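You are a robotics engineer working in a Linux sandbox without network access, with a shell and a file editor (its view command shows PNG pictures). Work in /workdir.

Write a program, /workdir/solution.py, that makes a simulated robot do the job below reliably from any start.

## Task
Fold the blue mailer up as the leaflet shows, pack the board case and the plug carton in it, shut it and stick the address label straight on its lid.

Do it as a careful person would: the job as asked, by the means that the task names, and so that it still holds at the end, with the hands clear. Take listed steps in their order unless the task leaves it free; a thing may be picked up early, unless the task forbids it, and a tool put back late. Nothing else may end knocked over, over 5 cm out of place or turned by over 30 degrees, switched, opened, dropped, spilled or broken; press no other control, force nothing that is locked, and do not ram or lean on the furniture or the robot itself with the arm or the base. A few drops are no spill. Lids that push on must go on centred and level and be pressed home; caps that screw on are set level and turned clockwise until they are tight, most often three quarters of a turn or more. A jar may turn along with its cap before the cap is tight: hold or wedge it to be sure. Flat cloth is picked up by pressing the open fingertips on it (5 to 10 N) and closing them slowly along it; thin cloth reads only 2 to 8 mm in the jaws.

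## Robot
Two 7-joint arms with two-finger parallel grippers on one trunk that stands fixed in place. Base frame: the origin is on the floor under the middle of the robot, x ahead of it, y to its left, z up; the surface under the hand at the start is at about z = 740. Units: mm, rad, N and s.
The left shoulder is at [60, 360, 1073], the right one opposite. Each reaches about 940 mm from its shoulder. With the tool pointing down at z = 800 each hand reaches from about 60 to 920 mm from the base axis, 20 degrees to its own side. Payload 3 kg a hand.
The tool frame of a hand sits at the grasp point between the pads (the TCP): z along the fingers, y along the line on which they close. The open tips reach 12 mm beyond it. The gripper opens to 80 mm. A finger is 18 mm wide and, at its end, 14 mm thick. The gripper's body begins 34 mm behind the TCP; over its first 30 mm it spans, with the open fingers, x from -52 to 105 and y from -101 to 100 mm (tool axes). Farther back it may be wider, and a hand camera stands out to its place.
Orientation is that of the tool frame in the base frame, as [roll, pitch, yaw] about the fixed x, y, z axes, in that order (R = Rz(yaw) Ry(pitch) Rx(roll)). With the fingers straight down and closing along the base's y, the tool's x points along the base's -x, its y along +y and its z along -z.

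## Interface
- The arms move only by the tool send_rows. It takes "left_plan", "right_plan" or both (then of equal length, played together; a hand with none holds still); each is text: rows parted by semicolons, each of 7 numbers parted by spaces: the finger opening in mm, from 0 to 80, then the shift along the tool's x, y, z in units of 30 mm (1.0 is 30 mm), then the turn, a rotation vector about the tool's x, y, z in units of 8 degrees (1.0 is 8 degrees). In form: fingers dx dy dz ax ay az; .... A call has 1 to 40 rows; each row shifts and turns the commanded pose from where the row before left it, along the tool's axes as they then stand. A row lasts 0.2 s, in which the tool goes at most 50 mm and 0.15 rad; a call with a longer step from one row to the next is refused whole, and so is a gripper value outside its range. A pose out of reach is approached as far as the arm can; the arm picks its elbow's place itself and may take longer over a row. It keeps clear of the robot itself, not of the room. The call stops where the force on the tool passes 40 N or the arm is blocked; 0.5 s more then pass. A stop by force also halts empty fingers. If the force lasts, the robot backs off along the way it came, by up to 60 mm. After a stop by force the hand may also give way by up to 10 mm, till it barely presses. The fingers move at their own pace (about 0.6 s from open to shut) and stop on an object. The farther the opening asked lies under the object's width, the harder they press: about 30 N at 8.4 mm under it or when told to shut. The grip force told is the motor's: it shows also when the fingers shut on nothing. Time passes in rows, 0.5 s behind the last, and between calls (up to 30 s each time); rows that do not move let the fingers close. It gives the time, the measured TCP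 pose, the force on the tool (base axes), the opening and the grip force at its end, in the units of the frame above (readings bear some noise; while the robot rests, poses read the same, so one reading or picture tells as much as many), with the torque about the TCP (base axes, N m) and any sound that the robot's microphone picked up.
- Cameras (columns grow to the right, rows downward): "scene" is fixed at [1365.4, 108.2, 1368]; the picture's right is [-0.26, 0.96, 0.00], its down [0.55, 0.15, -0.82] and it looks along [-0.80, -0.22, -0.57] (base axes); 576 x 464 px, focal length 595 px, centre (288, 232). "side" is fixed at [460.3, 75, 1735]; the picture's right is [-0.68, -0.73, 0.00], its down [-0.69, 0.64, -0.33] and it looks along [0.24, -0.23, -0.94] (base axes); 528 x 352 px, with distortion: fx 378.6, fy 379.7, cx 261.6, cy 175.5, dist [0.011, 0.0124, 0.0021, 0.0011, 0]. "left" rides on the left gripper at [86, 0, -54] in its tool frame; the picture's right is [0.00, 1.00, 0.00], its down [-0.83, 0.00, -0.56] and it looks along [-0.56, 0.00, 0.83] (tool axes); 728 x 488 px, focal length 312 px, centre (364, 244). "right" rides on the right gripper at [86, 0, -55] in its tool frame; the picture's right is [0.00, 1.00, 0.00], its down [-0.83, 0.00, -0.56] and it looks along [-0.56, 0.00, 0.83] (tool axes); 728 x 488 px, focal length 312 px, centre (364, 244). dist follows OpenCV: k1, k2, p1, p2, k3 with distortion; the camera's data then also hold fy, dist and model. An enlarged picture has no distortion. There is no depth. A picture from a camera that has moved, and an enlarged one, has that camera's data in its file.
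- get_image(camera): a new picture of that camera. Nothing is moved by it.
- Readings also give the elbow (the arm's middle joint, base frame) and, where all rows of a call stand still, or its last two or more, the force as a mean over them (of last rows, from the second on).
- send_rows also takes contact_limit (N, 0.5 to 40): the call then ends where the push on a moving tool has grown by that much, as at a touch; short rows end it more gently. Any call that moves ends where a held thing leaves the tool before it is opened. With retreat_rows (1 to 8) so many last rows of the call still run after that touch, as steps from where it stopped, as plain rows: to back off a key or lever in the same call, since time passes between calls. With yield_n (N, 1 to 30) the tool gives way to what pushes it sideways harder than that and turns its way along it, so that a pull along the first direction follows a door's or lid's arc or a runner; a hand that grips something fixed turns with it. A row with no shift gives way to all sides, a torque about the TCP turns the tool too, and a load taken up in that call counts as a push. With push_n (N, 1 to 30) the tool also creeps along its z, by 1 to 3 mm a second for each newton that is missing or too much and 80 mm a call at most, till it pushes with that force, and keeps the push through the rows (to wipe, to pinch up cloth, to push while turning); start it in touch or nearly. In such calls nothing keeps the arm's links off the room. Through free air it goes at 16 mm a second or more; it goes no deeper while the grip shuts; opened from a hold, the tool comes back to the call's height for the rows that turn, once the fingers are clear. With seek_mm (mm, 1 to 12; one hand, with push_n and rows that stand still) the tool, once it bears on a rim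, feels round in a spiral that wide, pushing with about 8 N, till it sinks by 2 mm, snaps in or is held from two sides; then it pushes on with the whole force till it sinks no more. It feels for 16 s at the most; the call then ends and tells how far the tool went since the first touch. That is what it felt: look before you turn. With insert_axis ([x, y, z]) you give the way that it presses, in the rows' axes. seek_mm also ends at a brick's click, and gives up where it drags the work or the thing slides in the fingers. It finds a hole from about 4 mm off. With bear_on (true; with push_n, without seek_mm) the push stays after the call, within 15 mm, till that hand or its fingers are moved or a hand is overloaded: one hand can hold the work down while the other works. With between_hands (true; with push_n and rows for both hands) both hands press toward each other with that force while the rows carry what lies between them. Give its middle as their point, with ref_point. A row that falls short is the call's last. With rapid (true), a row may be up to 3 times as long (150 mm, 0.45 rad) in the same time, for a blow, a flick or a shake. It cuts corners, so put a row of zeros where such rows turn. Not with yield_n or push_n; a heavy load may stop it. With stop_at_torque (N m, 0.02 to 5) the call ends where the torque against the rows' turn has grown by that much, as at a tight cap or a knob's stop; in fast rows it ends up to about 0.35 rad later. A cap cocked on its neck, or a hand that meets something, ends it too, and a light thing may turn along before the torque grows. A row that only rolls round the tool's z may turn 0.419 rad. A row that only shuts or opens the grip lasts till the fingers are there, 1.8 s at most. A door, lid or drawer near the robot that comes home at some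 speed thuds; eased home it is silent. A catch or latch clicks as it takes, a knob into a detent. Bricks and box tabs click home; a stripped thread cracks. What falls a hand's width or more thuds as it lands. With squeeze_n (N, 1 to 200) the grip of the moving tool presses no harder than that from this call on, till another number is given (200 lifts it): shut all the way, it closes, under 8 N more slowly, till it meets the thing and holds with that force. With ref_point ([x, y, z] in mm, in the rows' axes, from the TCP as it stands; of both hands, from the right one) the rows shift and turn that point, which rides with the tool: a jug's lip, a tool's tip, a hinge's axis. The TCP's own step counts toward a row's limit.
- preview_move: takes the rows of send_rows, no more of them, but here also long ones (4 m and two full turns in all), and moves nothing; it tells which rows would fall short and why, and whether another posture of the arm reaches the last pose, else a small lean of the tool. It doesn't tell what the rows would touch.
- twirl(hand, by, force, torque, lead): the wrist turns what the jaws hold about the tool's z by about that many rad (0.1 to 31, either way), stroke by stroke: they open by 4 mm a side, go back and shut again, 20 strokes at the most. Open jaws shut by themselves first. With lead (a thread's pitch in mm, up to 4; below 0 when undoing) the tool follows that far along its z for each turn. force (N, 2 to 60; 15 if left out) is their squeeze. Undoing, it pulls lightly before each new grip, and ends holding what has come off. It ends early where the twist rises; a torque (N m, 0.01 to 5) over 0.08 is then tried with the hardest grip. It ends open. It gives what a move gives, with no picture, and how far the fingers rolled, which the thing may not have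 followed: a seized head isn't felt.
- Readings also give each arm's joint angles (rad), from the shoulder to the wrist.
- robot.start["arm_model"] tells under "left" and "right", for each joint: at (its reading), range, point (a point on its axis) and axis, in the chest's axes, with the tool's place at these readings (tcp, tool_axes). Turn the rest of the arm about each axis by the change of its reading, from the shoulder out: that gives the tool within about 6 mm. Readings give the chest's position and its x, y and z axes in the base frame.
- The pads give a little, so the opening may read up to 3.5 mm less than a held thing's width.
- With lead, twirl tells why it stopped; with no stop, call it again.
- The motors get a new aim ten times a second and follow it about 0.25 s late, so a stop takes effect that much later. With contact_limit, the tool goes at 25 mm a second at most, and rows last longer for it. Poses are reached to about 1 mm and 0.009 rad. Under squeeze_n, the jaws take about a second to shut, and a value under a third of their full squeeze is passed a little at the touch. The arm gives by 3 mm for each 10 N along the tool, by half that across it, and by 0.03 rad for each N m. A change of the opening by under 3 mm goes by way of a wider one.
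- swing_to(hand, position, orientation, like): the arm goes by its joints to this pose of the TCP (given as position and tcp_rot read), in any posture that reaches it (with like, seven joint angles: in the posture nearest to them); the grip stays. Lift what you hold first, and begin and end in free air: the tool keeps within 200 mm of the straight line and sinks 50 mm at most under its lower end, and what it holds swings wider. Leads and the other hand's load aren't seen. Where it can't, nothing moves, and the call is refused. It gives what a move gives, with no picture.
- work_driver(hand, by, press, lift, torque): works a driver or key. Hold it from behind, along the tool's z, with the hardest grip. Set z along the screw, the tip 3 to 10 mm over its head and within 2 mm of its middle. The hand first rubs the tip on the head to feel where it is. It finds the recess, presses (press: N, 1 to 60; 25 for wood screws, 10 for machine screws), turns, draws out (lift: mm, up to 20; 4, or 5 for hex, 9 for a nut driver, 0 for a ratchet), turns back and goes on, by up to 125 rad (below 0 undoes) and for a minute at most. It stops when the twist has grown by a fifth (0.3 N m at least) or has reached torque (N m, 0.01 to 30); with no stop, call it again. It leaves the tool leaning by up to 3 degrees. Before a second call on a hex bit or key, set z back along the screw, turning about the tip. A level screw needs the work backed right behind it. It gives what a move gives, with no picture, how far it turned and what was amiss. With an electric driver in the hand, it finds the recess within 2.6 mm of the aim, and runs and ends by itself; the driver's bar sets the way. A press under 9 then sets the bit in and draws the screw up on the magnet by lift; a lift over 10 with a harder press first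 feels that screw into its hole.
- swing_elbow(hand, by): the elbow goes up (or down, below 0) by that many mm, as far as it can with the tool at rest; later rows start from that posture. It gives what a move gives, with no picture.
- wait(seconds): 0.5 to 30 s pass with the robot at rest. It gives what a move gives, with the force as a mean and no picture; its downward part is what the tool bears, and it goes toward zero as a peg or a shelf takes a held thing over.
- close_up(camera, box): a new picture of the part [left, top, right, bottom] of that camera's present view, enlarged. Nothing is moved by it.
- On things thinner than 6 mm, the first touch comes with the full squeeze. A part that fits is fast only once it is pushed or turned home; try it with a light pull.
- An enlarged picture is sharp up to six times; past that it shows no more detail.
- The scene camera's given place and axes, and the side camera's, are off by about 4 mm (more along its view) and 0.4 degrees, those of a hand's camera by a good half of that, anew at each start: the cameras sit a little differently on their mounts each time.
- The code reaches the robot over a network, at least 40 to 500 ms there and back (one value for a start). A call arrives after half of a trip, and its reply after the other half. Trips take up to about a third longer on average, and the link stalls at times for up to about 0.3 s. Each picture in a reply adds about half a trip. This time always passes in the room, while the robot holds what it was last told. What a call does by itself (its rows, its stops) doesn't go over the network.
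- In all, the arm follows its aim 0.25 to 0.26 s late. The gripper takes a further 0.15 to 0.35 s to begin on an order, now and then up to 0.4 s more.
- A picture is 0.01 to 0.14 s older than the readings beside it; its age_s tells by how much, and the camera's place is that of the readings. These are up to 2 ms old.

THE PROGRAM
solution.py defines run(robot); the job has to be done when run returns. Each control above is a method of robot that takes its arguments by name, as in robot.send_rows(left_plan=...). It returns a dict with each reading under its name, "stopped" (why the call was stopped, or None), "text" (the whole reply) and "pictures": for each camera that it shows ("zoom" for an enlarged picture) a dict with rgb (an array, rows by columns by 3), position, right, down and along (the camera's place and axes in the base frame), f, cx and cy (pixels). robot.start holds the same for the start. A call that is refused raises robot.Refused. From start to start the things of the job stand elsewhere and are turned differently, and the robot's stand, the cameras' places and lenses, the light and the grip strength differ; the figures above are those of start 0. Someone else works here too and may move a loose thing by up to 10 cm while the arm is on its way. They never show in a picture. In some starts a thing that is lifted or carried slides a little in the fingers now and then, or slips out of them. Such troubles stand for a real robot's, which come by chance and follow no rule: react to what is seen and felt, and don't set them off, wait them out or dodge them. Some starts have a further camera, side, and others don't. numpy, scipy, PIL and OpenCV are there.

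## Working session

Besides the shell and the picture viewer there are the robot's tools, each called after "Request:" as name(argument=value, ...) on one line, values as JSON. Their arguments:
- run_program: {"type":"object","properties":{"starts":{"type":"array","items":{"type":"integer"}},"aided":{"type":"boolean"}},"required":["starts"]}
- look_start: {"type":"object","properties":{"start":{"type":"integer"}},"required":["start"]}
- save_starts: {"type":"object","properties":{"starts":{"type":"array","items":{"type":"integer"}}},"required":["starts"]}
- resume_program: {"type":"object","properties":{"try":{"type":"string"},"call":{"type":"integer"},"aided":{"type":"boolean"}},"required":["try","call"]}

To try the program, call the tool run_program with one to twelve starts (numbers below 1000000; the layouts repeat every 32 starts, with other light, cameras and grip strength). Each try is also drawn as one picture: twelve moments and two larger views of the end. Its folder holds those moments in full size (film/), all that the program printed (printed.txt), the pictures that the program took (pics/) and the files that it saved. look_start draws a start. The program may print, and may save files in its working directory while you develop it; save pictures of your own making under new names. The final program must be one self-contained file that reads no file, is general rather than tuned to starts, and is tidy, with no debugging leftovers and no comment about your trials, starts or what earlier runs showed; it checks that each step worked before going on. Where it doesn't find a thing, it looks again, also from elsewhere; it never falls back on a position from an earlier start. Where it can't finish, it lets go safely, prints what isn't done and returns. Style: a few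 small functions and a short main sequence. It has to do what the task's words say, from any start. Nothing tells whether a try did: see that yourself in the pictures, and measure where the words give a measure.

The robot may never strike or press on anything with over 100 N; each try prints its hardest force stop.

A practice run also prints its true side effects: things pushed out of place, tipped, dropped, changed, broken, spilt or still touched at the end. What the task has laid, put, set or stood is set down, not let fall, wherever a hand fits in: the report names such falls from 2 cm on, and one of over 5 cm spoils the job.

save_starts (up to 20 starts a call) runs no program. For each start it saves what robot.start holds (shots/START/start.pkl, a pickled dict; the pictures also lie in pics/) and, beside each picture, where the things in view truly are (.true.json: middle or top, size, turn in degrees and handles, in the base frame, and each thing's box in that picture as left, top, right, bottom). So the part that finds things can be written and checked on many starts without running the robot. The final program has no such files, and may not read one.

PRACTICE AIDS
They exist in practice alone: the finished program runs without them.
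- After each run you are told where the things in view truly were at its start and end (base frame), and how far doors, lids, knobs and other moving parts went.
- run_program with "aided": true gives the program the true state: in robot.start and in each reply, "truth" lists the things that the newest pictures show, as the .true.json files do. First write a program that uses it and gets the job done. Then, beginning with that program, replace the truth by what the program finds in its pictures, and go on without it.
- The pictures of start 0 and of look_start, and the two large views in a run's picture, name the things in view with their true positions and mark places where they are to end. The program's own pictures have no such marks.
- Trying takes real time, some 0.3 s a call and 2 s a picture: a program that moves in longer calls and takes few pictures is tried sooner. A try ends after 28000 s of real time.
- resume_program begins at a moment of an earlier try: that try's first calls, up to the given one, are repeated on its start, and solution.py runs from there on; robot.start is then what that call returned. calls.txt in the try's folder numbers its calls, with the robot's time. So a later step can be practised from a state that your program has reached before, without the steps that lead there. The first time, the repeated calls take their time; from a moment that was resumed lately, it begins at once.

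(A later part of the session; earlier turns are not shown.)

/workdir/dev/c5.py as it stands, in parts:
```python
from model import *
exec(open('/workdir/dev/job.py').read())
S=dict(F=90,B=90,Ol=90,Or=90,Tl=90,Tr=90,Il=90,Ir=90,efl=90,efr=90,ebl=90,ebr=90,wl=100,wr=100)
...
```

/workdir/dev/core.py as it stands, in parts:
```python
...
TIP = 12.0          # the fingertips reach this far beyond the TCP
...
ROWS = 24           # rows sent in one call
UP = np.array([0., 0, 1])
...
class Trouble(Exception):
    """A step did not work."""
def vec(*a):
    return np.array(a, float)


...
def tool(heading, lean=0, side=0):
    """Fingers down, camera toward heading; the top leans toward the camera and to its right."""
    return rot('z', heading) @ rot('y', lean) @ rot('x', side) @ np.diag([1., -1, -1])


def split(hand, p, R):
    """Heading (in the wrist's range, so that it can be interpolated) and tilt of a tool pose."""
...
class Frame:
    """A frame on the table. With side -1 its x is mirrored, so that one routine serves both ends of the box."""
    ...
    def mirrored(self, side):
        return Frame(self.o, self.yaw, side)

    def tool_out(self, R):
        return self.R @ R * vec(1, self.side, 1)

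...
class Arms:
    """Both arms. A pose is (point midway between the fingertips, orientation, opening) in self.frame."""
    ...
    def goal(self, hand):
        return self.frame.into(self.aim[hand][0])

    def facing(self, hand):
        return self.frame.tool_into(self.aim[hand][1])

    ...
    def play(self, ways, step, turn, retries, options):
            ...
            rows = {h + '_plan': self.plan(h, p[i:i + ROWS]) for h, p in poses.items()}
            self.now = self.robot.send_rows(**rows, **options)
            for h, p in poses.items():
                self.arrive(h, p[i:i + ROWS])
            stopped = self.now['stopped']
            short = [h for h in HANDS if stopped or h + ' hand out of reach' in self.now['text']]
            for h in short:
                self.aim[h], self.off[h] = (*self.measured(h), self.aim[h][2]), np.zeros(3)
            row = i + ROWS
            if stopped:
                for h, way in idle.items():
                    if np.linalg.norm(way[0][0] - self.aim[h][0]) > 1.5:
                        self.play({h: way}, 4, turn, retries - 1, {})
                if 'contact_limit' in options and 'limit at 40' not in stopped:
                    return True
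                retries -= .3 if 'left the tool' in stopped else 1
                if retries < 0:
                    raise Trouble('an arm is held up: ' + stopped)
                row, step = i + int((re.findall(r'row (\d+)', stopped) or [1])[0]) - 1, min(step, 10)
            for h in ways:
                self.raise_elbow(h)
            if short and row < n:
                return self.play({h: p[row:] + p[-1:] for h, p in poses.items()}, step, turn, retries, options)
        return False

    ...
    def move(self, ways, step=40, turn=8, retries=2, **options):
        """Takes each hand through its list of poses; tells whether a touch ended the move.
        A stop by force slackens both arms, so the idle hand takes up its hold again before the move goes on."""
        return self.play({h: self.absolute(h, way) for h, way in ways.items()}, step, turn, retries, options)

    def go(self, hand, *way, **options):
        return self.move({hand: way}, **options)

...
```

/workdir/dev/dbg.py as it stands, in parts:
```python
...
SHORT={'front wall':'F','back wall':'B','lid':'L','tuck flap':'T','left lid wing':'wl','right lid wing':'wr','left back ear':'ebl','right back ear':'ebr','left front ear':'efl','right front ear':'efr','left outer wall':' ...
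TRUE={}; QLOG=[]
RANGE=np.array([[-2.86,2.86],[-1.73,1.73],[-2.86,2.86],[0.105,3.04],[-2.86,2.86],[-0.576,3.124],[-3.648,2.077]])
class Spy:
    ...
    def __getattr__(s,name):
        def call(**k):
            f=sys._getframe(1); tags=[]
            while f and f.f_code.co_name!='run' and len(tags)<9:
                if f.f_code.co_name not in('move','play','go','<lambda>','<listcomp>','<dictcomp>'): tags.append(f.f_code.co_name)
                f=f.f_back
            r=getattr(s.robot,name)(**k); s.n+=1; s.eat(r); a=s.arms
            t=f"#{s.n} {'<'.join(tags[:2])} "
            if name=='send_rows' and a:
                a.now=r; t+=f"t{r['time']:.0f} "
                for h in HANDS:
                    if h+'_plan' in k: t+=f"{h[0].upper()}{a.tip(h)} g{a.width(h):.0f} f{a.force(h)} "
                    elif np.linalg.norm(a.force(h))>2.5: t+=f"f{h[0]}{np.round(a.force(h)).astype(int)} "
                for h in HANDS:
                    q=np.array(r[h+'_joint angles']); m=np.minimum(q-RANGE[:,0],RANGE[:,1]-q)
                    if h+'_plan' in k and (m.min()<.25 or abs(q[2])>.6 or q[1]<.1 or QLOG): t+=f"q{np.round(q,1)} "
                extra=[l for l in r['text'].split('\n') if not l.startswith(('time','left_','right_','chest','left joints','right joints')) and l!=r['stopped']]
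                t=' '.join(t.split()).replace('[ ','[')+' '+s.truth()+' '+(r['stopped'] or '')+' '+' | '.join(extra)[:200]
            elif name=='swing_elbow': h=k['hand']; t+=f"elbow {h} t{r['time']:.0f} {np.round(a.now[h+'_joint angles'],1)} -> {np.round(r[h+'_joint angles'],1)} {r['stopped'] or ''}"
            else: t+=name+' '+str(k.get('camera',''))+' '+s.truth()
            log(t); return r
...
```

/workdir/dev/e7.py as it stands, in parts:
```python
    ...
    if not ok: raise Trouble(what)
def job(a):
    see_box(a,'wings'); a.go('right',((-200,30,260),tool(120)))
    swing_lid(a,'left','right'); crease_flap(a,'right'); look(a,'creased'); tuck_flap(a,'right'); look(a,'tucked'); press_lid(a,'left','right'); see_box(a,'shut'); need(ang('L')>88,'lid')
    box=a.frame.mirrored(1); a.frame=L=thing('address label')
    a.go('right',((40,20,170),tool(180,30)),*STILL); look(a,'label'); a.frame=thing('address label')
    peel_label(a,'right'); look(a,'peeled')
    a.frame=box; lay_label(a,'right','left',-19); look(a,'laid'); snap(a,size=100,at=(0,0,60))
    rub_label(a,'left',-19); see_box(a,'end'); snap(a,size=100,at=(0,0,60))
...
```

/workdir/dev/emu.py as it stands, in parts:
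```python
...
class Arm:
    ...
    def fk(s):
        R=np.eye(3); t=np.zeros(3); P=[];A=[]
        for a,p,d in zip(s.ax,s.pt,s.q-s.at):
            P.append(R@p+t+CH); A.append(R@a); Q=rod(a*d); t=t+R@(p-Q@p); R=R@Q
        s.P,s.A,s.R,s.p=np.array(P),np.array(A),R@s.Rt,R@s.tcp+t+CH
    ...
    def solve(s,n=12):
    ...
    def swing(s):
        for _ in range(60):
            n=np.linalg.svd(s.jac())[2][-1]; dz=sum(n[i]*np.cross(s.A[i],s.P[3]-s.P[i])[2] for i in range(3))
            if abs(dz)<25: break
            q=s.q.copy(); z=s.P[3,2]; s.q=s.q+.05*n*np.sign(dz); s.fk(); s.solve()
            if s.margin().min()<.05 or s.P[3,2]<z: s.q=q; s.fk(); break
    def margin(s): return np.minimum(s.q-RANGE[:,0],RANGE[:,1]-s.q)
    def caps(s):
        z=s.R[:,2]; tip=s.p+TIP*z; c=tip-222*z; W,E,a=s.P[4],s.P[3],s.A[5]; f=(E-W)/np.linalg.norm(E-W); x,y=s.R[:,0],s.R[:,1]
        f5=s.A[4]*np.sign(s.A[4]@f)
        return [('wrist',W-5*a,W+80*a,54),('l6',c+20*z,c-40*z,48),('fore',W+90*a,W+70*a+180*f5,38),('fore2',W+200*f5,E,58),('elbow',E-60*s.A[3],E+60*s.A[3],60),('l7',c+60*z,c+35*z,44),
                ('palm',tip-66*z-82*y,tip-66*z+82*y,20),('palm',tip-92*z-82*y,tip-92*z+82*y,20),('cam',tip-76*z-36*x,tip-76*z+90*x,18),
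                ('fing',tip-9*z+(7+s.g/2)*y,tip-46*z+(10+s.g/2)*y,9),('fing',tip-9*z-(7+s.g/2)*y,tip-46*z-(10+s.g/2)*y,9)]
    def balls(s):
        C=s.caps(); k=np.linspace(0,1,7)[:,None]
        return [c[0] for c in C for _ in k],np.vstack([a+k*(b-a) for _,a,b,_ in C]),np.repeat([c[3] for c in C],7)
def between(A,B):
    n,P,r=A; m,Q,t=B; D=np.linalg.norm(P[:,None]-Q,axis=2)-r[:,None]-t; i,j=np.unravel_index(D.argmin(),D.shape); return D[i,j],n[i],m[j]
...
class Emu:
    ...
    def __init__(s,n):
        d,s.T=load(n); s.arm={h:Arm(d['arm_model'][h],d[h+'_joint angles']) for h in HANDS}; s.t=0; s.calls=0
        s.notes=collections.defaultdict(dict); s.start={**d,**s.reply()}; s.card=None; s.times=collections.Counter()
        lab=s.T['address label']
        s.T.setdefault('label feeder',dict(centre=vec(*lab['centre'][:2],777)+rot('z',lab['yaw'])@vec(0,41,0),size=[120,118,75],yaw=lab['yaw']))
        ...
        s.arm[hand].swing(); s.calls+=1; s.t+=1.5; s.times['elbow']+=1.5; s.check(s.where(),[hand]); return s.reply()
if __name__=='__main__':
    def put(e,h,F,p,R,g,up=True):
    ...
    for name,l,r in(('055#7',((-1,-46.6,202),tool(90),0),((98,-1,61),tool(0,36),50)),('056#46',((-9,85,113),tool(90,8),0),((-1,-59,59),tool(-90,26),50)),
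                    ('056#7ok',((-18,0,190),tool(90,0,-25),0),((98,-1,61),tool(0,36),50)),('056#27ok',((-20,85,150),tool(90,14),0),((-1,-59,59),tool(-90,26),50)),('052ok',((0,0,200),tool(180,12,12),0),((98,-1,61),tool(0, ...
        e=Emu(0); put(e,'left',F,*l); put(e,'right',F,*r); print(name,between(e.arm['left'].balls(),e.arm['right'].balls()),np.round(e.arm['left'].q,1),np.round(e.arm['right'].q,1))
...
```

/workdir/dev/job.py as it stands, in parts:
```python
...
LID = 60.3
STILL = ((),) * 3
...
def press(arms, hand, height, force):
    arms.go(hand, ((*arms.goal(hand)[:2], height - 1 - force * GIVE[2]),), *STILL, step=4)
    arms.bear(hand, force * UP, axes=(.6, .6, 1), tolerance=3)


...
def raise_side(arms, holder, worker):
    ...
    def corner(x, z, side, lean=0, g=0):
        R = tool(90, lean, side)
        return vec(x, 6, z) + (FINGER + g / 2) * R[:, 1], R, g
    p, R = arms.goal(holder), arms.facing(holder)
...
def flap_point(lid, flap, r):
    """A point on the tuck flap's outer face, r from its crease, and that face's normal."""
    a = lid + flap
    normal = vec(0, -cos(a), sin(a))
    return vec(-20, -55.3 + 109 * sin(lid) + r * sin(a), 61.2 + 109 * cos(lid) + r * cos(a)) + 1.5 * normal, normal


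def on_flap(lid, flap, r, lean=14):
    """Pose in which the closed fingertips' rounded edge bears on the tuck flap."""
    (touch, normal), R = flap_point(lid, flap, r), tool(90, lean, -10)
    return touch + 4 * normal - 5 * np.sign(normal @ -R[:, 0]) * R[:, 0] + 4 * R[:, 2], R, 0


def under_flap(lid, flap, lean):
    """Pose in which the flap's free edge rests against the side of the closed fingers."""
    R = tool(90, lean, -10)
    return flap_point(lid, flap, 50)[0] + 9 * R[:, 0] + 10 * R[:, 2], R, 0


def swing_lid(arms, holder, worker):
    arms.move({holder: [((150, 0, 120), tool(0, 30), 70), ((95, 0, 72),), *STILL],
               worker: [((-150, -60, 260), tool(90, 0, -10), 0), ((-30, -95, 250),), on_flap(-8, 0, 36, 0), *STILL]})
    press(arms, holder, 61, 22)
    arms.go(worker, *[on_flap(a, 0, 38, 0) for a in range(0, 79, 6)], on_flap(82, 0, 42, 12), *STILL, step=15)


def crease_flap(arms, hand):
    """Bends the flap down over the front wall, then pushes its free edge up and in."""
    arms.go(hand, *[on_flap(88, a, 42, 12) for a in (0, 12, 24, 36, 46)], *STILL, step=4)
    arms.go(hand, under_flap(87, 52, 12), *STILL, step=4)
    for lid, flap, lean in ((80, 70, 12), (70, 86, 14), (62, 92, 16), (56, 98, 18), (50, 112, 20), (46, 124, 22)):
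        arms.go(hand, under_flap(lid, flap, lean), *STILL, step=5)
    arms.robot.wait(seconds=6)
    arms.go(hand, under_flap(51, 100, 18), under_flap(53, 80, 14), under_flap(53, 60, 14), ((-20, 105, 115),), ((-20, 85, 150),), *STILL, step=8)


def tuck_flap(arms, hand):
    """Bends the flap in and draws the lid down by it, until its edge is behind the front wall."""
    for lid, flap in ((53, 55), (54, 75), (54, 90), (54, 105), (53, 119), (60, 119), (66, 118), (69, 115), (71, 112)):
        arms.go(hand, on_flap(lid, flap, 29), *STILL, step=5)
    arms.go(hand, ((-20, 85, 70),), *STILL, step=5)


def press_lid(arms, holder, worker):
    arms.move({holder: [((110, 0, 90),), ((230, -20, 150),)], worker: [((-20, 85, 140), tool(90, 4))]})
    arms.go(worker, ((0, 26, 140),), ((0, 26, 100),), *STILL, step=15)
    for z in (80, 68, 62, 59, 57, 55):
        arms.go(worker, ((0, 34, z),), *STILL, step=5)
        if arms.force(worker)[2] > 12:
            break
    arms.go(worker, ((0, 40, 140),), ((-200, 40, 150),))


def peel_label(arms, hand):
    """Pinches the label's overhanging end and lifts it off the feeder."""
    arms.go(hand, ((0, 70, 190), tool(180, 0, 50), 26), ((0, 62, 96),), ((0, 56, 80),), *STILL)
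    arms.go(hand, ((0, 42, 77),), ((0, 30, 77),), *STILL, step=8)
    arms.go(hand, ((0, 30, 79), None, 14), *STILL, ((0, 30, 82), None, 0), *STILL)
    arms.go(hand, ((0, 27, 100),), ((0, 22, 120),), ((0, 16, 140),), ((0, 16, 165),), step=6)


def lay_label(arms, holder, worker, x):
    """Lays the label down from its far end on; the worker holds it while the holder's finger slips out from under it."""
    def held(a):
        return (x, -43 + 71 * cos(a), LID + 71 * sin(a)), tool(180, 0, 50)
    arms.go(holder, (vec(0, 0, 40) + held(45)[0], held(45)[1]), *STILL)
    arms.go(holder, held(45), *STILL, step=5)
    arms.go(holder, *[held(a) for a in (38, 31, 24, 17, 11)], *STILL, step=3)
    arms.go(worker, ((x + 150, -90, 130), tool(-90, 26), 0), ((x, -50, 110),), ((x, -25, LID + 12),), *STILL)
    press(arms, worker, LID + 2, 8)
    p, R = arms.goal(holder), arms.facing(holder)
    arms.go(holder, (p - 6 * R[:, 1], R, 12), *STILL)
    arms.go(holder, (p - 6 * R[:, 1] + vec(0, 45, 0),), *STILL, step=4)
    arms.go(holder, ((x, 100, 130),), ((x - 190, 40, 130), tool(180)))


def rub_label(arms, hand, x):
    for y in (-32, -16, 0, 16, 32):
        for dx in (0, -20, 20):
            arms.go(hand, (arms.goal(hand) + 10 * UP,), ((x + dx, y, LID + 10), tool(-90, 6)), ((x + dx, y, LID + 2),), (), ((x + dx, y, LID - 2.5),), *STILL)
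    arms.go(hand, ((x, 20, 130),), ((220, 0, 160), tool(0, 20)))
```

```bash
cd /workdir; ./lg 0 . 170 057 | grep -v "look<\|look get" | sed 's/C\[[^ ]*//g' | head -100
```

```text
LOOK wings Ir=58 L=-1 Or=43 T=1 Tl=92 Tr=57 ebr=88 efr=90 wl=99 wr=105
#5 job t772 R[-201.2 28.6 259.3] g40 f[-0.1 0.2 -0.2] q[0.5 -0.1 -0.2 2.3 -0. 0.9 -0.2] Ol=90 efl=90  
#6 swing_lid t775 L[95.2 -2.4 69.6] g70 f[-0.2 0.2 -0.6] R[-20.2 -88.4 201. ] g0 f[0.5 -0.2 0.6] B=90 F=90 Il=88  
#7 press<swing_lid t778 L[94.7 0.9 61. ] g70 f[-1.3 4. 16.1]   
#8 bear<press t779 L[94.7 0.8 60.9] g70 f[-0.6 4.4 19. ]   
#9 bear<press t780 L[94.9 0.8 60.9] g70 f[-0.8 2.8 21. ] M[558,9,742]/90/0   
#10 swing_lid t783 fl[0 3 20] R[-20.7 -25.5 198. ] g0 f[0.7 -2.1 -1.1] L=15 T=3 wl=105  right hand out of reach, approached as far as the arm can: row 8 (row 8: the arm w
#11 swing_lid t784 fl[-1 3 20] R[-21. -24.3 197.6] g0 f[0.1 -1.2 1.1]  wr=103  right hand out of reach, approached as far as the arm can: row 1 (row 1: t
#12 crease_flap t785 fl[-1 3 20] R[-21.1 -24.2 197.5] g0 f[-1.4 -1.4 1.6]   right hand out of reach, approached as far as the arm can: row 1 (row 1: the arm would meet th
#13 crease_flap t786 fl[-1 2 20] R[-21.1 -24.2 197.5] g0 f[0.1 -0.4 1. ]   right hand out of reach, approached as far as the arm can: row 1 (row 1: the arm would meet the
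#14 crease_flap t786 fl[-1 2 20] R[-21.1 -24.2 197.5] g0 f[-0.5 -1.4 0.6]   right hand out of reach, approached as far as the arm can: row 1 (row 1: the arm would meet th
#15 crease_flap t788 fl[-1 2 20] R[-21.1 -24.2 197.5] g0 f[-0.2 -1.4 1.3]   right hand out of reach, approached as far as the arm can: row 1 (row 1: the arm would meet th
#16 crease_flap t788 fl[0 2 20] R[-21.1 -24.2 197.5] g0 f[-1.2 -0.5 0.6]   right hand out of reach, approached as far as the arm can: row 1 (row 1: the arm would meet the
#17 crease_flap t789 fl[0 2 19] R[-21.1 -24.2 197.5] g0 f[-1.6 -1.4 0.4]   right hand out of reach, approached as far as the arm can: row 1 (row 1: the 
#18 crease_flap t790 fl[0 2 20] R[-21.1 -24.2 197.5] g0 f[-0.2 -0.3 0.6]   right hand out of reach, approached as far as the arm can: row 1 (row 1: the arm would meet the
#19 crease_flap t791 fl[-1 1 20] R[-21.1 -24.2 197.5] g0 f[-0.9 -0.1 1.3]   right hand out of reach, approached as far as the arm can: row 1 (row 1: the arm would meet th
#20 crease_flap t792 fl[0 2 20] R[-21.1 -24.2 197.5] g0 f[-0.1 -1.2 1. ]   right hand out of reach, approached as far as the arm can: row 2 (row 2: the arm would meet the
#21 crease_flap t794 fl[-1 3 20] R[-21.1 -24.2 197.5] g0 f[-0.6 -1.1 1.5]   right hand out of reach, approached as far as the arm can: row 1 (row 1: the arm would meet th
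#22 crease_flap t794 fl[0 2 19] R[-21.1 -24.2 197.5] g0 f[0.1 -1.2 0.4]   right hand out of reach, approached as far as the arm can: row 1 (row 1: the arm would meet the 
#23 crease_flap t795 fl[-1 3 19] R[-21.1 -24.2 197.5] g0 f[-0.7 -1.2 1.7]   right hand out of reach, approached as far as the arm can: row 1 (row 1: the arm would meet th
#24 crease_flap t796 fl[0 2 20] R[-21.1 -24.2 197.5] g0 f[-0.3 -1.6 0.7]   right hand out of reach, approached as far as the arm can: row 1 (row 1: the arm would meet the
#25 crease_flap t797 fl[0 2 20] R[-21.1 -24.2 197.5] g0 f[-0.3 -0.5 1.2]   right hand out of reach, approached as far as the arm can: row 1 (row 1: the arm would meet the
#26 crease_flap t798 fl[-1 2 20] R[-21.1 -24.2 197.5] g0 f[-0.1 -1.3 0.8]   right hand out of reach, approached as far as the arm can: row 1 (row 1: the arm would meet th
#27 crease_flap t799 fl[-1 1 20] R[-21.1 -24.2 197.5] g0 f[-0.1 -1.4 0.4] M[558,10,742]/90/0  right hand out of reach, approached as far as the arm can: row 1 (row 1: the
#28 crease_flap t800 fl[0 2 20] R[-21.1 -24.2 197.5] g0 f[0.7 -1.4 1. ]   right hand out of reach, approached as far as the arm can: row 1 (row 1: the arm would meet the 
#29 crease_flap t801 fl[1 1 21] R[-21.1 -24.2 197.5] g0 f[-0.3 -2. 0.6]   right hand out of reach, approached as far as the arm can: row 1 (row 1: the arm would meet the 
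#30 crease_flap t802 fl[-1 2 20] R[-21.1 -24.2 197.5] g0 f[-1.5 -1.7 1. ] M[558,10,741]/90/0  right hand out of reach, approached as far as the arm can: row 1 (row 1: the
#31 crease_flap t804 fl[0 2 21] R[-21.1 -24.2 197.5] g0 f[0. -0.1 0.8]   right hand out of reach, approached as far as the arm can: row 2 (row 2: the ar
#32 crease_flap t804 fl[-1 1 20] R[-21.1 -24.2 197.5] g0 f[-0.3 -1.3 0.9]   right hand out of reach, approached as far as the arm can: row 1 (row 1: the arm would meet th
#33 crease_flap t806 fl[-1 1 20] R[-21.1 -24.2 197.5] g0 f[-0.7 -1. 0.6]   right hand out of reach, approached as far as the arm can: row 1 (row 1: the arm would meet the
#34 crease_flap t806 fl[0 1 20] R[-21.1 -24.2 197.5] g0 f[-0.8 -2.5 0.4]   right hand out of reach, approached as far as the arm can: row 1 (row 1: the arm would meet the
#35 crease_flap t808 fl[0 1 21] R[-21.1 -24.2 197.5] g0 f[0. -0.5 0.6]   right hand out of reach, approached as far as the arm can: row 1 (row 1: the arm would meet the o
#36 crease_flap t808 fl[0 2 20] R[-21.1 -24.2 197.5] g0 f[-0.2 -1.3 0.8]   right hand out of reach, approached as far as the arm can: row 1 (row 1: the arm would meet the
#37 crease_flap t809 fl[0 2 20] R[-21.1 -24.2 197.5] g0 f[-1.4 -1.5 1.7]   right hand out of reach, approached as far as the arm can: row 1 (row 1: the arm would meet the
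#38 crease_flap t810 fl[0 1 20] R[-21. -24.2 197.5] g0 f[0.4 -1.4 1.1]   right hand out of reach, approached as far as the arm can: row 1 (row 1: the arm would meet the o
#39 crease_flap t811 fl[0 0 21] R[-21. -24.2 197.4] g0 f[-0.2 -0.6 1.1]   right hand out of reach, approached as far as the arm can: row 1 (row 1: the arm would meet the 
#40 crease_flap t812 fl[0 2 19] R[-21. -24.2 197.4] g0 f[0. -0.5 1.3]   right hand out of reach, approached as far as the arm can: row 1 (row 1: the arm would meet the ot
#41 crease_flap t813 fl[-1 2 20] R[-21. -24.2 197.4] g0 f[-0.4 -1.1 0.5]   right hand out of reach, approached as far as the arm can: row 1 (row 1: the arm would meet the
#42 crease_flap t814 fl[0 1 20] R[-21. -24.2 197.4] g0 f[-0.1 -1.6 1.3]   right hand out of reach, approached as far as the arm can: row 1 (row 1: the arm would meet the 
#43 crease_flap t815 fl[1 2 20] R[-21. -24.2 197.4] g0 f[-0.3 -1.6 1.2]   right hand out of reach, approached as far as the arm can: row 1 (row 1: the arm would meet the 
#44 crease_flap t816 fl[0 1 19] R[-21. -24.2 197.4] g0 f[0.5 -0.7 0.5]   right hand out of reach, approached as far as the arm can: row 1 (row 1: the arm would meet the o
#45 crease_flap t817 fl[-1 2 20] R[-21. -24.2 197.4] g0 f[0.1 -1.5 0.1]   right hand out of reach, approached as far as the arm can: row 1 (row 1: the arm would meet the 
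#46 crease_flap t818 fl[1 1 21] R[-21. -24.2 197.4] g0 f[-0.8 -1.2 0.7]   right hand out of reach, approached as far as the arm can: row 1 (row 1: the arm would meet the 
#47 crease_flap t819 fl[1 2 20] R[-21. -24.2 197.4] g0 f[-0.4 -0.5 0.8]   right hand out of reach, approached as far as the arm can: row 1 (row 1: the arm would meet the 
#48 crease_flap t820 fl[0 2 20] R[-21. -24.2 197.4] g0 f[0.4 -0.9 0.6]   right hand out of reach, approached as far as the arm can: row 1 (row 1: the arm would meet the o
#49 crease_flap t821 fl[0 2 20] R[-21. -24.2 197.4] g0 f[-0.2 -1. 0.6]   right hand out of reach, approached as far as the arm can: row 1 (row 1: the arm would meet the o
#50 crease_flap t822 fl[1 2 20] R[-21. -24.2 197.4] g0 f[0.2 -0.7 0.8]   right hand out of reach, approached as far as the arm can: row 1 (row 1: the arm would meet the o
#51 crease_flap t823 fl[0 1 20] R[-21. -24.2 197.4] g0 f[0. -1.4 1.3]   right hand out of reach, approached as far as the arm can: row 1 (row 1: the arm would meet the ot
#52 crease_flap t824 fl[0 2 20] R[-21. -24.2 197.4] g0 f[-0.5 -1. 0.7]   right hand out of reach, approached as far as the arm can: row 1 (row 1: the arm would meet the o
#53 crease_flap t825 fl[0 2 19] R[-21. -24.2 197.4] g0 f[0.1 -1.9 1.4]   right hand out of reach, approached as far as the arm can: row 1 (row 1: the arm would meet the o
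#54 crease_flap t826 fl[0 1 20] R[-21. -24.2 197.4] g0 f[0. -0.5 0.6]   right hand out of reach, approached as far as the arm can: row 1 (row 1: the arm would meet the ot
#55 crease_flap t827 fl[0 1 19] R[-21. -24.2 197.4] g0 f[-0.6 -1.1 0.5]   right hand out of reach, approached as far as the arm can: row 1 (row 1: the arm would meet the 
#56 crease_flap t828 fl[0 2 20] R[-21. -24.2 197.4] g0 f[-0.1 -1.2 0.7]   right hand out of reach, approached as far as the arm can: row 1 (row 1: the arm would meet the 
#57 crease_flap t829 fl[0 1 20] R[-21. -24.2 197.4] g0 f[0.3 -0.9 0.2]   right hand out of reach, approached as far as the arm can: row 1 (row 1: the arm would meet the o
#58 crease_flap t830 fl[-1 1 20] R[-21. -24.2 197.4] g0 f[-0.8 -1.4 1.1]   right hand out of reach, approached as far as the arm can: row 1 (row 1: the arm would meet the
#59 crease_flap t831 fl[0 1 20] R[-21. -24.2 197.4] g0 f[-0.5 -1. 0.3]   right hand out of reach, approached as far as the arm can: row 1 (row 1: the arm would meet the o
#60 crease_flap t832 fl[0 1 20] R[-21. -24.2 197.4] g0 f[-0.4 -1.1 0.5]   right hand out of reach, approached as far as the arm can: row 1 (row 1: the arm would meet the 
#61 crease_flap t833 fl[1 1 20] R[-21. -24.2 197.4] g0 f[-0.5 -1.1 0.9]   right hand out of reach, approached as far as the arm can: row 1 (row 1: the arm would meet the 
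#62 crease_flap t834 fl[0 0 20] R[-21. -24.2 197.4] g0 f[-0.7 -1.2 0.6]   right hand out of reach, approached as far as the arm can: row 1 (row 1: the arm would meet the 
#63 crease_flap t835 fl[0 2 19] R[-21. -24.2 197.4] g0 f[-0.3 -1.5 -0.1]   right hand out of reach, approached as far as the arm can: row 1 (row 1: the arm would meet the
#64 crease_flap t836 fl[0 1 20] R[-21. -24.2 197.4] g0 f[-0.3 -1.6 1.2]   right hand out of reach, approached as far as the arm can: row 1 (row 1: the arm would meet the 
#65 crease_flap t837 fl[0 1 20] R[-21. -24.2 197.4] g0 f[-0.2 -1.7 0.4]   right hand out of reach, approached as far as the arm can: row 1 (row 1: the arm would meet the 
#66 crease_flap t838 fl[0 1 20] R[-21. -24.2 197.4] g0 f[-1.2 -1.3 0.7]   right hand out of reach, approached as far as the arm can: row 1 (row 1: the arm would meet the 
#67 crease_flap t839 fl[0 1 21] R[-21. -24.2 197.4] g0 f[-0.3 -1.2 0.5]   right hand out of reach, approached as far as the arm can: row 1 (row 1: the arm would meet the 
#68 crease_flap t840 fl[0 1 20] R[-21. -24.2 197.4] g0 f[-0.7 -0.8 0.8]   right hand out of reach, approached as far as the arm can: row 1 (row 1: the arm would meet the 
#69 crease_flap t841 fl[0 0 19] R[-21. -24.2 197.4] g0 f[-0.3 -1.1 0.3]   right hand out of reach, approached as far as the arm can: row 1 (row 1: the arm would meet the 
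#70 crease_flap t842 fl[0 1 19] R[-21. -24.2 197.4] g0 f[-0.3 -1. 0.8]   right hand out of reach, approached as far as the arm can: row 1 (row 1: the arm would meet the o
#71 crease_flap t843 fl[0 1 19] R[-21. -24.2 197.4] g0 f[-0.8 -0.8 0.8]   right hand out of reach, approached as far as the arm can: row 1 (row 1: the arm would meet the 
#72 crease_flap t844 fl[1 1 19] R[-21. -24.2 197.4] g0 f[0. -2.3 0.5]   right hand out of reach, approached as far as the arm can: row 1 (row 1: the arm would meet the ot
#73 crease_flap t845 fl[1 1 19] R[-21. -24.2 197.4] g0 f[-0.6 -1.4 0.8]   right hand out of reach, approached as far as the arm can: row 1 (row 1: the a
#74 crease_flap t846 fl[0 2 20] R[-21. -24.2 197.4] g0 f[-0.9 -2.1 1.3]   right hand out of reach, approached as far as the arm can: row 1 (row 1: the arm would meet the 
#75 crease_flap t847 fl[0 1 20] R[-21. -24.2 197.4] g0 f[-1. -1.1 -0.2]   right hand out of reach, approached as far as the arm can: row 1 (row 1: the arm would meet the 
#76 crease_flap t848 fl[0 1 20] R[-21. -24.2 197.4] g0 f[0.5 -0.9 1.2]   right hand out of reach, approached as far as the arm can: row 1 (row 1: the arm would meet the o
#77 crease_flap t849 fl[-1 0 20] R[-21. -24.2 197.4] g0 f[-0.3 -1.1 0.2]   right hand out of reach, approached as far as the arm can: row 1 (row 1: the arm would meet the
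#78 crease_flap t850 fl[0 1 19] R[-21. -24.2 197.4] g0 f[0. -1.4 0.1]   right hand out of reach, approached as far as the arm can: row 1 (row 1: the arm would meet the ot
#79 crease_flap t851 fl[0 1 20] R[-21. -24.2 197.4] g0 f[-0.1 -2.3 0.5]   right hand out of reach, approached as far as the arm can: row 1 (row 1: the arm would meet the 
#80 crease_flap t852 fl[-1 1 19] R[-21. -24.2 197.4] g0 f[0.2 -1.7 0.2]   right hand out of reach, approached as far as the arm can: row 1 (row 1: the arm would meet the 
#81 crease_flap t853 fl[0 2 19] R[-21. -24.2 197.4] g0 f[0. -1.8 1. ]   right hand out of reach, approached as far as the arm can: row 1 (row 1: the arm would meet the ot
#82 crease_flap t854 fl[1 1 20] R[-21. -24.2 197.4] g0 f[-0.7 -0.8 1.3]   right hand out of reach, approached as far as the arm can: row 1 (row 1: the arm would meet the 
#83 crease_flap t855 fl[0 1 20] R[-21. -24.2 197.4] g0 f[0.8 -0.7 0.2]   right hand out of reach, approached as far as the arm can: row 1 (row 1: the arm would meet the o
#84 crease_flap t856 fl[0 2 20] R[-21. -24.2 197.4] g0 f[-0.1 -1.8 0.6]   right hand out of reach, approached as far as the arm can: row 1 (row 1: the arm would meet the 
#85 crease_flap t857 fl[1 1 20] R[-21. -24.2 197.4] g0 f[0.5 -1.7 0.7]   right hand out of reach, approached as far as the arm can: row 1 (row 1: the arm would meet the o
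#86 crease_flap t858 fl[-1 1 20] R[-21. -24.2 197.4] g0 f[-0.1 -1.5 0.6]   right hand out of reach, approached as far as the arm can: row 1 (row 1: the arm would meet the
#87 crease_flap t859 fl[-1 1 20] R[-21. -24.2 197.4] g0 f[0.5 -1.5 1.7]   right hand out of reach, approached as far as the arm can: row 1 (row 1: the arm would meet the 
#88 crease_flap t860 fl[0 1 20] R[-21. -24.2 197.4] g0 f[-0.3 -1.1 0.8]   right hand out of reach, approached as far as the arm can: row 1 (row 1: the arm would meet the 
#89 crease_flap t862 fl[0 1 19] R[-21. -24.2 197.4] g0 f[0.5 -1.3 0. ]   right hand out of reach, approached as far as the arm can: row 1 (row 1: the arm would meet the o
#90 crease_flap t862 fl[1 1 19] R[-21. -24.2 197.4] g0 f[-0.7 -1.9 1.4]   right hand out of reach, approached as far as the arm can: row 1 (row 1: the arm would meet the 
#91 crease_flap t864 fl[0 1 19] R[-21. -24.2 197.4] g0 f[-0.1 -0.5 0.3]   right hand out of reach, approached as far as the arm can: row 1 (row 1: the arm would meet the 
#92 crease_flap t864 fl[0 2 20] R[-21. -24.2 197.4] g0 f[-0.6 -0.7 0.3]   right hand out of reach, approached as far as the arm can: row 1 (row 1: the arm would meet the 
#93 crease_flap t866 fl[0 1 20] R[-21. -24.2 197.4] g0 f[0.4 -1.5 0.7]   right hand out of reach, approached as far as the arm can: row 1 (row 1: the arm would meet the o
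#94 crease_flap t866 fl[-1 0 19] R[-21. -24.2 197.4] g0 f[0.1 -0.9 0.4]   right hand out of reach, approached as far as the arm can: row 1 (row 1: the arm would meet the 
#95 crease_flap t868 fl[-1 1 19] R[-21. -24.2 197.4] g0 f[0. -0.5 0.7] wl=103  right hand out of reach, approached as far as the arm can: row 1 (row 1: the arm would meet
#96 crease_flap t869 fl[0 1 19] R[-21. -24.2 197.4] g0 f[-0.7 -1.2 0.8]   right hand out of reach, approached as far as the arm can: row 2 (row 2: the arm would meet the 
#97 crease_flap t870 fl[0 1 20] R[-21. -24.2 197.4] g0 f[0.1 -1.8 0.5]   right hand out of reach, approached as far as the arm can: row 1 (row 1: the arm would meet the o
#98 crease_flap t871 fl[0 1 19] R[-21. -24.2 197.4] g0 f[-0.6 -1.6 0.6]   right hand out of reach, approached as far as the arm can: row 1 (row 1: the arm would meet the 
#99 crease_flap t872 fl[0 2 19] R[-21. -24.2 197.4] g0 f[-0.5 -1.6 0.2]   right hand out of reach, approached as far as the arm can: row 1 (row 1: the arm would meet the 
#100 crease_flap t873 fl[0 1 19] R[-21. -24.2 197.4] g0 f[0.4 -2.3 0.3]   right hand out of reach, approached as far as the arm can: row 1 (row 1: the arm would meet the 
#101 crease_flap t874 fl[0 0 20] R[-21. -24.2 197.4] g0 f[-0.6 -1.4 0.3]   right hand out of reach, approached as far as the arm can: row 1 (row 1: the arm would meet the
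#102 crease_flap t875 fl[1 1 20] R[-21. -24.2 197.4] g0 f[0.2 -1. 0.4]   right hand out of reach, approached as far as the arm can: row 1 (row 1: the arm would meet the o
#103 crease_flap t876 fl[1 1 20] R[-21. -24.2 197.4] g0 f[-0.3 -1.5 0.2]   right hand out of reach, approached as far as the arm can: row 1 (row 1: the arm would meet the
```

```bash
cd /workdir && ls runs/057_start0/film | head -20; ls runs/057_start0/pics | head; python3 - <<'E'
import cv2,glob,numpy as np
f=sorted(glob.glob('/workdir/runs/057_start0/film/*'))
ims=[cv2.imread(x) for x in f[-4:]]
h=min(i.shape[0] for i in ims)
cv2.imwrite('/workdir/dev/a.png',np.hstack([cv2.resize(i,(int(i.shape[1]*h/i.shape[0]),h)) for i in ims[-3:]]))
E
```

```text
00_765s.png
01_809s.png
02_897s.png
03_945s.png
04_1048s.png
05_1163s.png
06_1290s.png
07_1432s.png
08_1588s.png
09_1673s.png
10_1854s.png
11_1986s.png
434_scene.json
434_scene.png
435_side.json
435_side.png
436_left.json
436_left.png
437_right.json
437_right.png
```

View /workdir/dev/a.png

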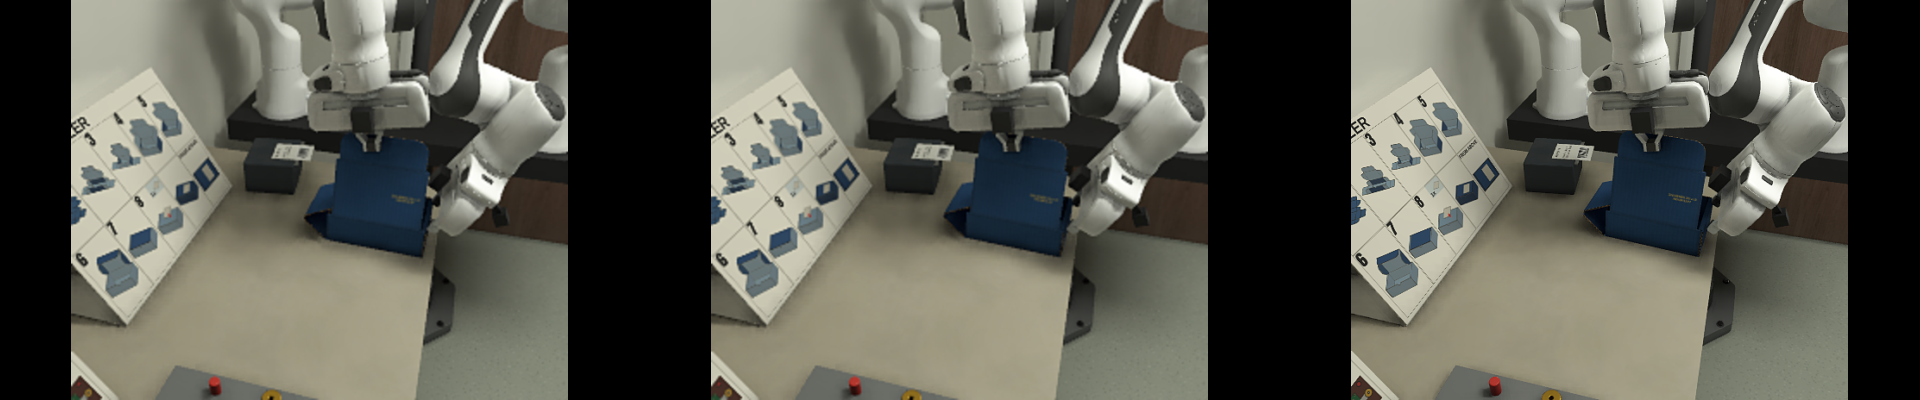

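```bash
cd /workdir && python3 - <<'E'
s=open('dev/emu.py').read()
s=s.replace("W,E,a=s.P[4],s.P[3],s.A[5];","W,E,a=s.P[4],s.P[3],s.A[5]*-np.sign(s.pt[0,1]);")
s=s[:s.index("if __name__")]+'''
LIMIT=dict(arms=40,joint=12,reach=-2,jump=-45,feeder=12,label=10,case=8,carton=8,leaflet=12,table=5,card=15,cardh=6)
def report(e,all=False,skip=()):
    out=[]
    for w,n in e.notes.items():
        bad=[f'{k}={v:.0f}({i})' for k,(v,i) in n.items() if (v<LIMIT[k] or (all and k in('arms','joint'))) and (w.split('<')[0],k) not in skip]
        if bad: out.append(w+': '+' '.join(bad))
    return out
def load_code(*files):
    G={}
    for f in files: exec(compile(open(f'/workdir/dev/{f}.py').read(),f,'exec'),G)
    G['Arms'].bear=lambda *a,**k:True; G['nudge']=lambda *a,**k:True
    return G
'''
open('dev/emu.py','w').write(s)
s=open('dev/core.py').read()
old=s[s.index("            if stopped:\n"):s.index("            for h in ways:\n                self.raise_elbow")]
print(old)
s=s.replace("""            row = i + ROWS
            if stopped:""","""            row = i + ROWS
            if short and not stopped:
                retries -= .7
                if retries < 0:
                    raise Trouble('a place is out of reach')
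            if stopped:""")
open('dev/core.py','w').write(s)
s=open('dev/dbg.py').read()
s=s.replace("r=getattr(s.robot,name)(**k); s.n+=1;","assert s.n<MAXCALLS[0],'too many calls'\n            r=getattr(s.robot,name)(**k); s.n+=1;").replace("TRUE={}; QLOG=[]","TRUE={}; QLOG=[]; MAXCALLS=[900]")
open('dev/dbg.py','w').write(s)
s=open('dev/job.py').read()
s=s.replace("def on_flap(lid, flap, r, lean=14):","def on_flap(lid, flap, r, lean=14, side=-12):").replace("tool(90, lean, -10)\n    return touch","tool(90, lean, side)\n    return touch").replace("R = tool(90, lean, -10)","R = tool(90, lean, -12)")
s=s.replace("((150, 0, 120), tool(0, 30), 70)","((150, 0, 120), tool(0, 38), 70)").replace("tool(90, 0, -10), 0), ((-30, -95, 250),), on_flap(-8, 0, 36, 0)","tool(90, 0, -25), 0), ((-30, -95, 250),), on_flap(-8, 0, 36, 0, -25)").replace("on_flap(a, 0, 38, 0) for","on_flap(a, 0, 38, 0, -25) for")
s=s.replace("vec(-20, -55.3","vec(-28, -55.3").replace("((-20, 105, 115),), ((-20, 85, 150),)","((-28, 105, 115),), ((-40, 80, 140),)").replace("((-20, 85, 70),)","((-28, 85, 70),)").replace("worker: [((-20, 85, 140), tool(90, 4))]})","worker: [((-40, 85, 140),)]})").replace("arms.go(worker, ((0, 26, 140),),","arms.go(worker, ((0, 26, 140), tool(90, 4)),")
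open('dev/job.py','w').write(s)
E
cat > dev/c6.py <<'E'
from emu import *
G=load_code('core','job'); globals().update({k:v for k,v in G.items() if k[0]!='_'})
F=Frame((558,10,740),90,-1)
def put(e,h,F,p,R,g): A=Arms(e); A.frame=F; A.go(h,(p,R,g))
for name,sd,l,r in(('055#7',-1,((-1,-46.6,202),tool(90),0),((98,-1,61),tool(0,36),50)),('056#46',-1,((-9,85,113),tool(90,8),0),((-1,-59,59),tool(-90,26),50)),('057',1,((95,0,61),tool(0,30),70),((-21,-24,197),tool(90,0,-10),0)),
                ('056#7ok',-1,((-18,0,190),tool(90,0,-25),0),((98,-1,61),tool(0,36),50)),('056#27ok',-1,((-20,85,150),tool(90,14),0),((-1,-59,59),tool(-90,26),50))):
    e=Emu(0); put(e,'left',F.mirrored(sd),*l); put(e,'right',F.mirrored(sd),*r); print(name,between(e.arm['left'].balls(),e.arm['right'].balls()))
def run(side,holder,worker):
    e=Emu(0); a=Arms(e); a.frame=F.mirrored(side); a.move({holder:[((215,30,150),tool(0,20))],worker:[((-200,30,260),tool(120))]}); e.notes.clear()
    swing_lid(a,holder,worker); crease_flap(a,worker); tuck_flap(a,worker); press_lid(a,holder,worker)
    if side>0:
        box=a.frame; t=e.T['address label']; a.frame=Frame((*t['centre'][:2],740),t['yaw']+180); peel_label(a,'right'); a.frame=box; lay_label(a,'right','left',-19); rub_label(a,'left',-19)
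    print(*report(e,True),sep='\n'); print(e.times)
run(1,'left','right'); run(-1,'right','left')
E
python3 dev/c6.py
```

```text
            if stopped:
                for h, way in idle.items():
                    if np.linalg.norm(way[0][0] - self.aim[h][0]) > 1.5:
                        self.play({h: way}, 4, turn, retries - 1, {})
                if 'contact_limit' in options and 'limit at 40' not in stopped:
                    return True
                retries -= .3 if 'left the tool' in stopped else 1
                if retries < 0:
                    raise Trouble('an arm is held up: ' + stopped)
                row, step = i + int((re.findall(r'row (\d+)', stopped) or [1])[0]) - 1, min(step, 10)

055#7 (np.float64(11.970789573093086), 'palm', 'wrist')
056#46 (np.float64(29.71626168278364), 'l6', 'fore')
057 (np.float64(22.461678193736063), 'wrist', 'palm')
056#7ok (np.float64(34.268663629117185), 'palm', 'wrist')
056#27ok (np.float64(49.35203399574195), 'l6', 'fore')
swing_lid: arms=43(wrist/palm#4) joint=59(rq4#5)
crease_flap: arms=57(palm/palm#9) joint=45(rq6#13)
tuck_flap: arms=63(palm/palm#23) joint=55(rq4#15)
press_lid: arms=88(palm/palm#25) joint=53(rq4#25)
peel_label: arms=187(wrist/l6#34) joint=55(rq4#34) label=-5(r.fing#36)
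lay_label: jump=-54(rq7#46) arms=17(cam/palm#41) joint=46(rq4#46)
rub_label: arms=16(wrist/wrist#60) joint=68(lq4#62)
Counter({'rub_label': 42.199999999999996, 'lay_label': 30.45, 'crease_flap': 24.85, 'tuck_flap': 20.700000000000003, 'press_lid': 18.849999999999998, 'swing_lid': 15.0, 'peel_label': 12.8, 'wait': 6, '': 3.6500000000000004})
swing_lid: arms=44(palm/wrist#4) joint=56(lq4#5)
crease_flap: arms=57(palm/palm#9) joint=42(lq6#13)
tuck_flap: arms=63(palm/palm#23) joint=52(lq4#15)
press_lid: arms=88(palm/palm#25) joint=50(lq4#25)
Counter({'crease_flap': 24.85, 'tuck_flap': 20.700000000000003, 'press_lid': 18.849999999999998, 'swing_lid': 15.0, 'wait': 6, '': 3.6500000000000004})
```

```bash
cd /workdir && cat > dev/c7.py <<'E'
from emu import *
F=Frame((558,10,740),90,1)
def put(e,h,F,p,R,g): A=Arms(e); A.frame=F; A.go(h,(p,R,g))
for tilt in(50,56):
    e=Emu(0); put(e,'left',F,(215,30,150),tool(0,20),0); put(e,'right',F,(-19,27,74),tool(180,0,tilt),0); Rb=e.arm['right'].balls(); q=e.arm['left'].q.copy(); res=[]
    print(np.round(e.arm['right'].q,1))
    for hd in(-60,-40,-20,0,20):
      for ln in(20,30,40,50):
        for sd in(-20,0,20):
            a=e.arm['left']; a.q=q.copy(); a.fk(); R=F.tool_out(tool(hd,ln,sd)); a.cR=R; a.cp=F.out((-8,-28,66))-TIP*R[:,2]; a.g=0; err=a.solve(60); a.swing()
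            n,P,r=a.balls(); res.append((round(between(a.balls(),Rb)[0]),hd,ln,sd,round(a.margin().min(),2),round(err),round(np.degrees(np.arccos(-R[2,2]))),round(min((P[:,2]-r-740)[np.array([x!='fing' for x in n])]))))
    print(tilt,*sorted(res)[::-1][:14],sep='\n')
E
python3 dev/c7.py
```

```text
[ 0.4  0.5  0.4  2.2 -2.   0.7  0.9]
50
(47, -60, 50, 20, np.float64(0.25), 2, 53, 25)
(47, -60, 50, 0, np.float64(0.75), 0, 50, 28)
(47, -60, 40, 20, np.float64(0.58), 0, 44, 45)
(46, -40, 50, 20, np.float64(0.66), 0, 53, 25)
(45, -40, 40, 20, np.float64(0.75), 0, 44, 45)
(44, -20, 50, 20, np.float64(0.84), 0, 53, 25)
(44, -40, 50, 0, np.float64(0.9), 0, 50, 28)
(44, -40, 30, 20, np.float64(0.82), 0, 36, 65)
(44, -60, 50, -20, np.float64(0.91), 0, 53, 25)
(43, -60, 40, 0, np.float64(0.86), 0, 40, 48)
(42, -20, 40, 20, np.float64(0.89), 0, 44, 45)
(41, -20, 30, 20, np.float64(0.92), 0, 36, 65)
(41, -40, 50, -20, np.float64(1.0), 0, 53, 25)
(41, -40, 40, 0, np.float64(0.97), 0, 40, 48)
[ 0.3  0.5  0.4  2.2 -2.1  0.9  1. ]
56
(49, -60, 50, 20, np.float64(0.25), 2, 53, 25)
(48, -60, 50, 0, np.float64(0.75), 0, 50, 28)
(48, -60, 40, 20, np.float64(0.58), 0, 44, 45)
(47, -40, 50, 20, np.float64(0.66), 0, 53, 25)
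(46, -40, 40, 20, np.float64(0.75), 0, 44, 45)
(46, -60, 40, 0, np.float64(0.86), 0, 40, 48)
(46, -60, 30, 20, np.float64(0.72), 0, 36, 65)
(45, -20, 50, 20, np.float64(0.84), 0, 53, 25)
(45, -40, 30, 20, np.float64(0.82), 0, 36, 65)
(45, -60, 50, -20, np.float64(0.91), 0, 53, 25)
(45, -60, 40, -20, np.float64(0.99), 0, 44, 45)
(44, -40, 50, 0, np.float64(0.9), 0, 50, 28)
(43, -20, 40, 20, np.float64(0.89), 0, 44, 45)
(43, -40, 40, 0, np.float64(0.97), 0, 40, 48)
```

```bash
cd /workdir && python3 - <<'E'
s=open('dev/job.py').read()
a=s.index("    arms.go(worker, ((x + 150, -90, 130)")
s=s[:a]+'''    arms.go(worker, ((x + 170, -70, 130), tool(-40, 36), 0), ((x + 30, -40, 100), tool(-55, 40)), ((x + 5, -22, LID + 14),), *STILL)
    press(arms, worker, LID + 4, 6)
    p, R = arms.goal(holder), arms.facing(holder)
    arms.go(holder, (p - 6 * R[:, 1], R, 12), *STILL)
    arms.go(holder, (p - 6 * R[:, 1] + vec(0, 45, 0),), *STILL, step=4)
    arms.go(holder, ((x - 20, 90, 130),), ((-200, 60, 170), tool(180, 25, 35)), ((-240, 0, 170), tool(180, 25)), turn=6)


def rub_label(arms, hand, x):
    arms.go(hand, (arms.goal(hand) + 15 * UP,), ((x, -32, LID + 12), tool(-90)))
    for y in (-32, -16, 0, 16, 32):
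        for g in (0, 32):
            arms.go(hand, ((x, y, LID + 7), None, g), (), ((x, y, LID + 2),), ((x, y, LID - 2.5),), *STILL)
            arms.go(hand, ((x, y, LID + 7),))
    arms.go(hand, ((x, 20, 130),), ((220, 0, 160), tool(0, 20)))
'''
open('dev/job.py','w').write(s)
e=open('dev/e7.py').read()
e=e.replace("def job(a):\n","def job(a):\n    MAXCALLS[0]=190\n")
open('dev/e7.py','w').write(e)
E
python3 dev/c6.py | sed -n 6,14p; ./mk e7
```

```text
swing_lid: arms=43(wrist/palm#4) joint=59(rq4#5)
crease_flap: arms=57(palm/palm#9) joint=45(rq6#13)
tuck_flap: arms=63(palm/palm#23) joint=55(rq4#15)
press_lid: arms=88(palm/palm#25) joint=53(rq4#25)
peel_label: arms=187(wrist/l6#34) joint=55(rq4#34) label=-5(r.fing#36)
lay_label: reach=-68(r#45) jump=-106(rq1#45) arms=32(cam/palm#41) joint=2(rq5#45)
rub_label: arms=93(palm/cam#68) joint=68(lq4#68)
Counter({'rub_label': 40.1, 'lay_label': 29.2, 'crease_flap': 24.85, 'tuck_flap': 20.700000000000003, 'press_lid': 18.849999999999998, 'swing_lid': 15.0, 'peel_label': 12.8, 'wait': 6, '': 3.6500000000000004, 'elbow': 1.5})
swing_lid: arms=44(palm/wrist#4) joint=56(lq4#5)
```

```bash
cd /workdir && python3 - <<'E'
s=open('dev/job.py').read()
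s=s.replace("((x - 20, 90, 130),), ((-200, 60, 170), tool(180, 25, 35)), ((-240, 0, 170), tool(180, 25)), turn=6)","((x - 20, 80, 120),), ((-150, 40, 140), tool(150, -12, 40)), ((-210, -20, 150), tool(150)), ((-230, -20, 150), tool(170, 20)), turn=6)")
s=s.replace("((x + 5, -22, LID + 14),)","((x + 8, -26, LID + 14),)").replace("((x + 30, -40, 100), tool(-55, 40))","((x + 45, -50, 95), tool(-55, 40))")
open('dev/job.py','w').write(s)
E
python3 dev/c6.py | sed -n 10,13p; ./mk e7
```

```text
peel_label: arms=187(wrist/l6#34) joint=55(rq4#34) label=-5(r.fing#36)
lay_label: arms=37(cam/palm#41) joint=61(rq4#38)
rub_label: arms=86(l6/wrist#68) joint=68(lq4#68)
Counter({'rub_label': 40.1, 'lay_label': 32.449999999999996, 'crease_flap': 24.85, 'tuck_flap': 20.700000000000003, 'press_lid': 18.849999999999998, 'swing_lid': 15.0, 'peel_label': 12.8, 'wait': 6, '': 3.6500000000000004})
```

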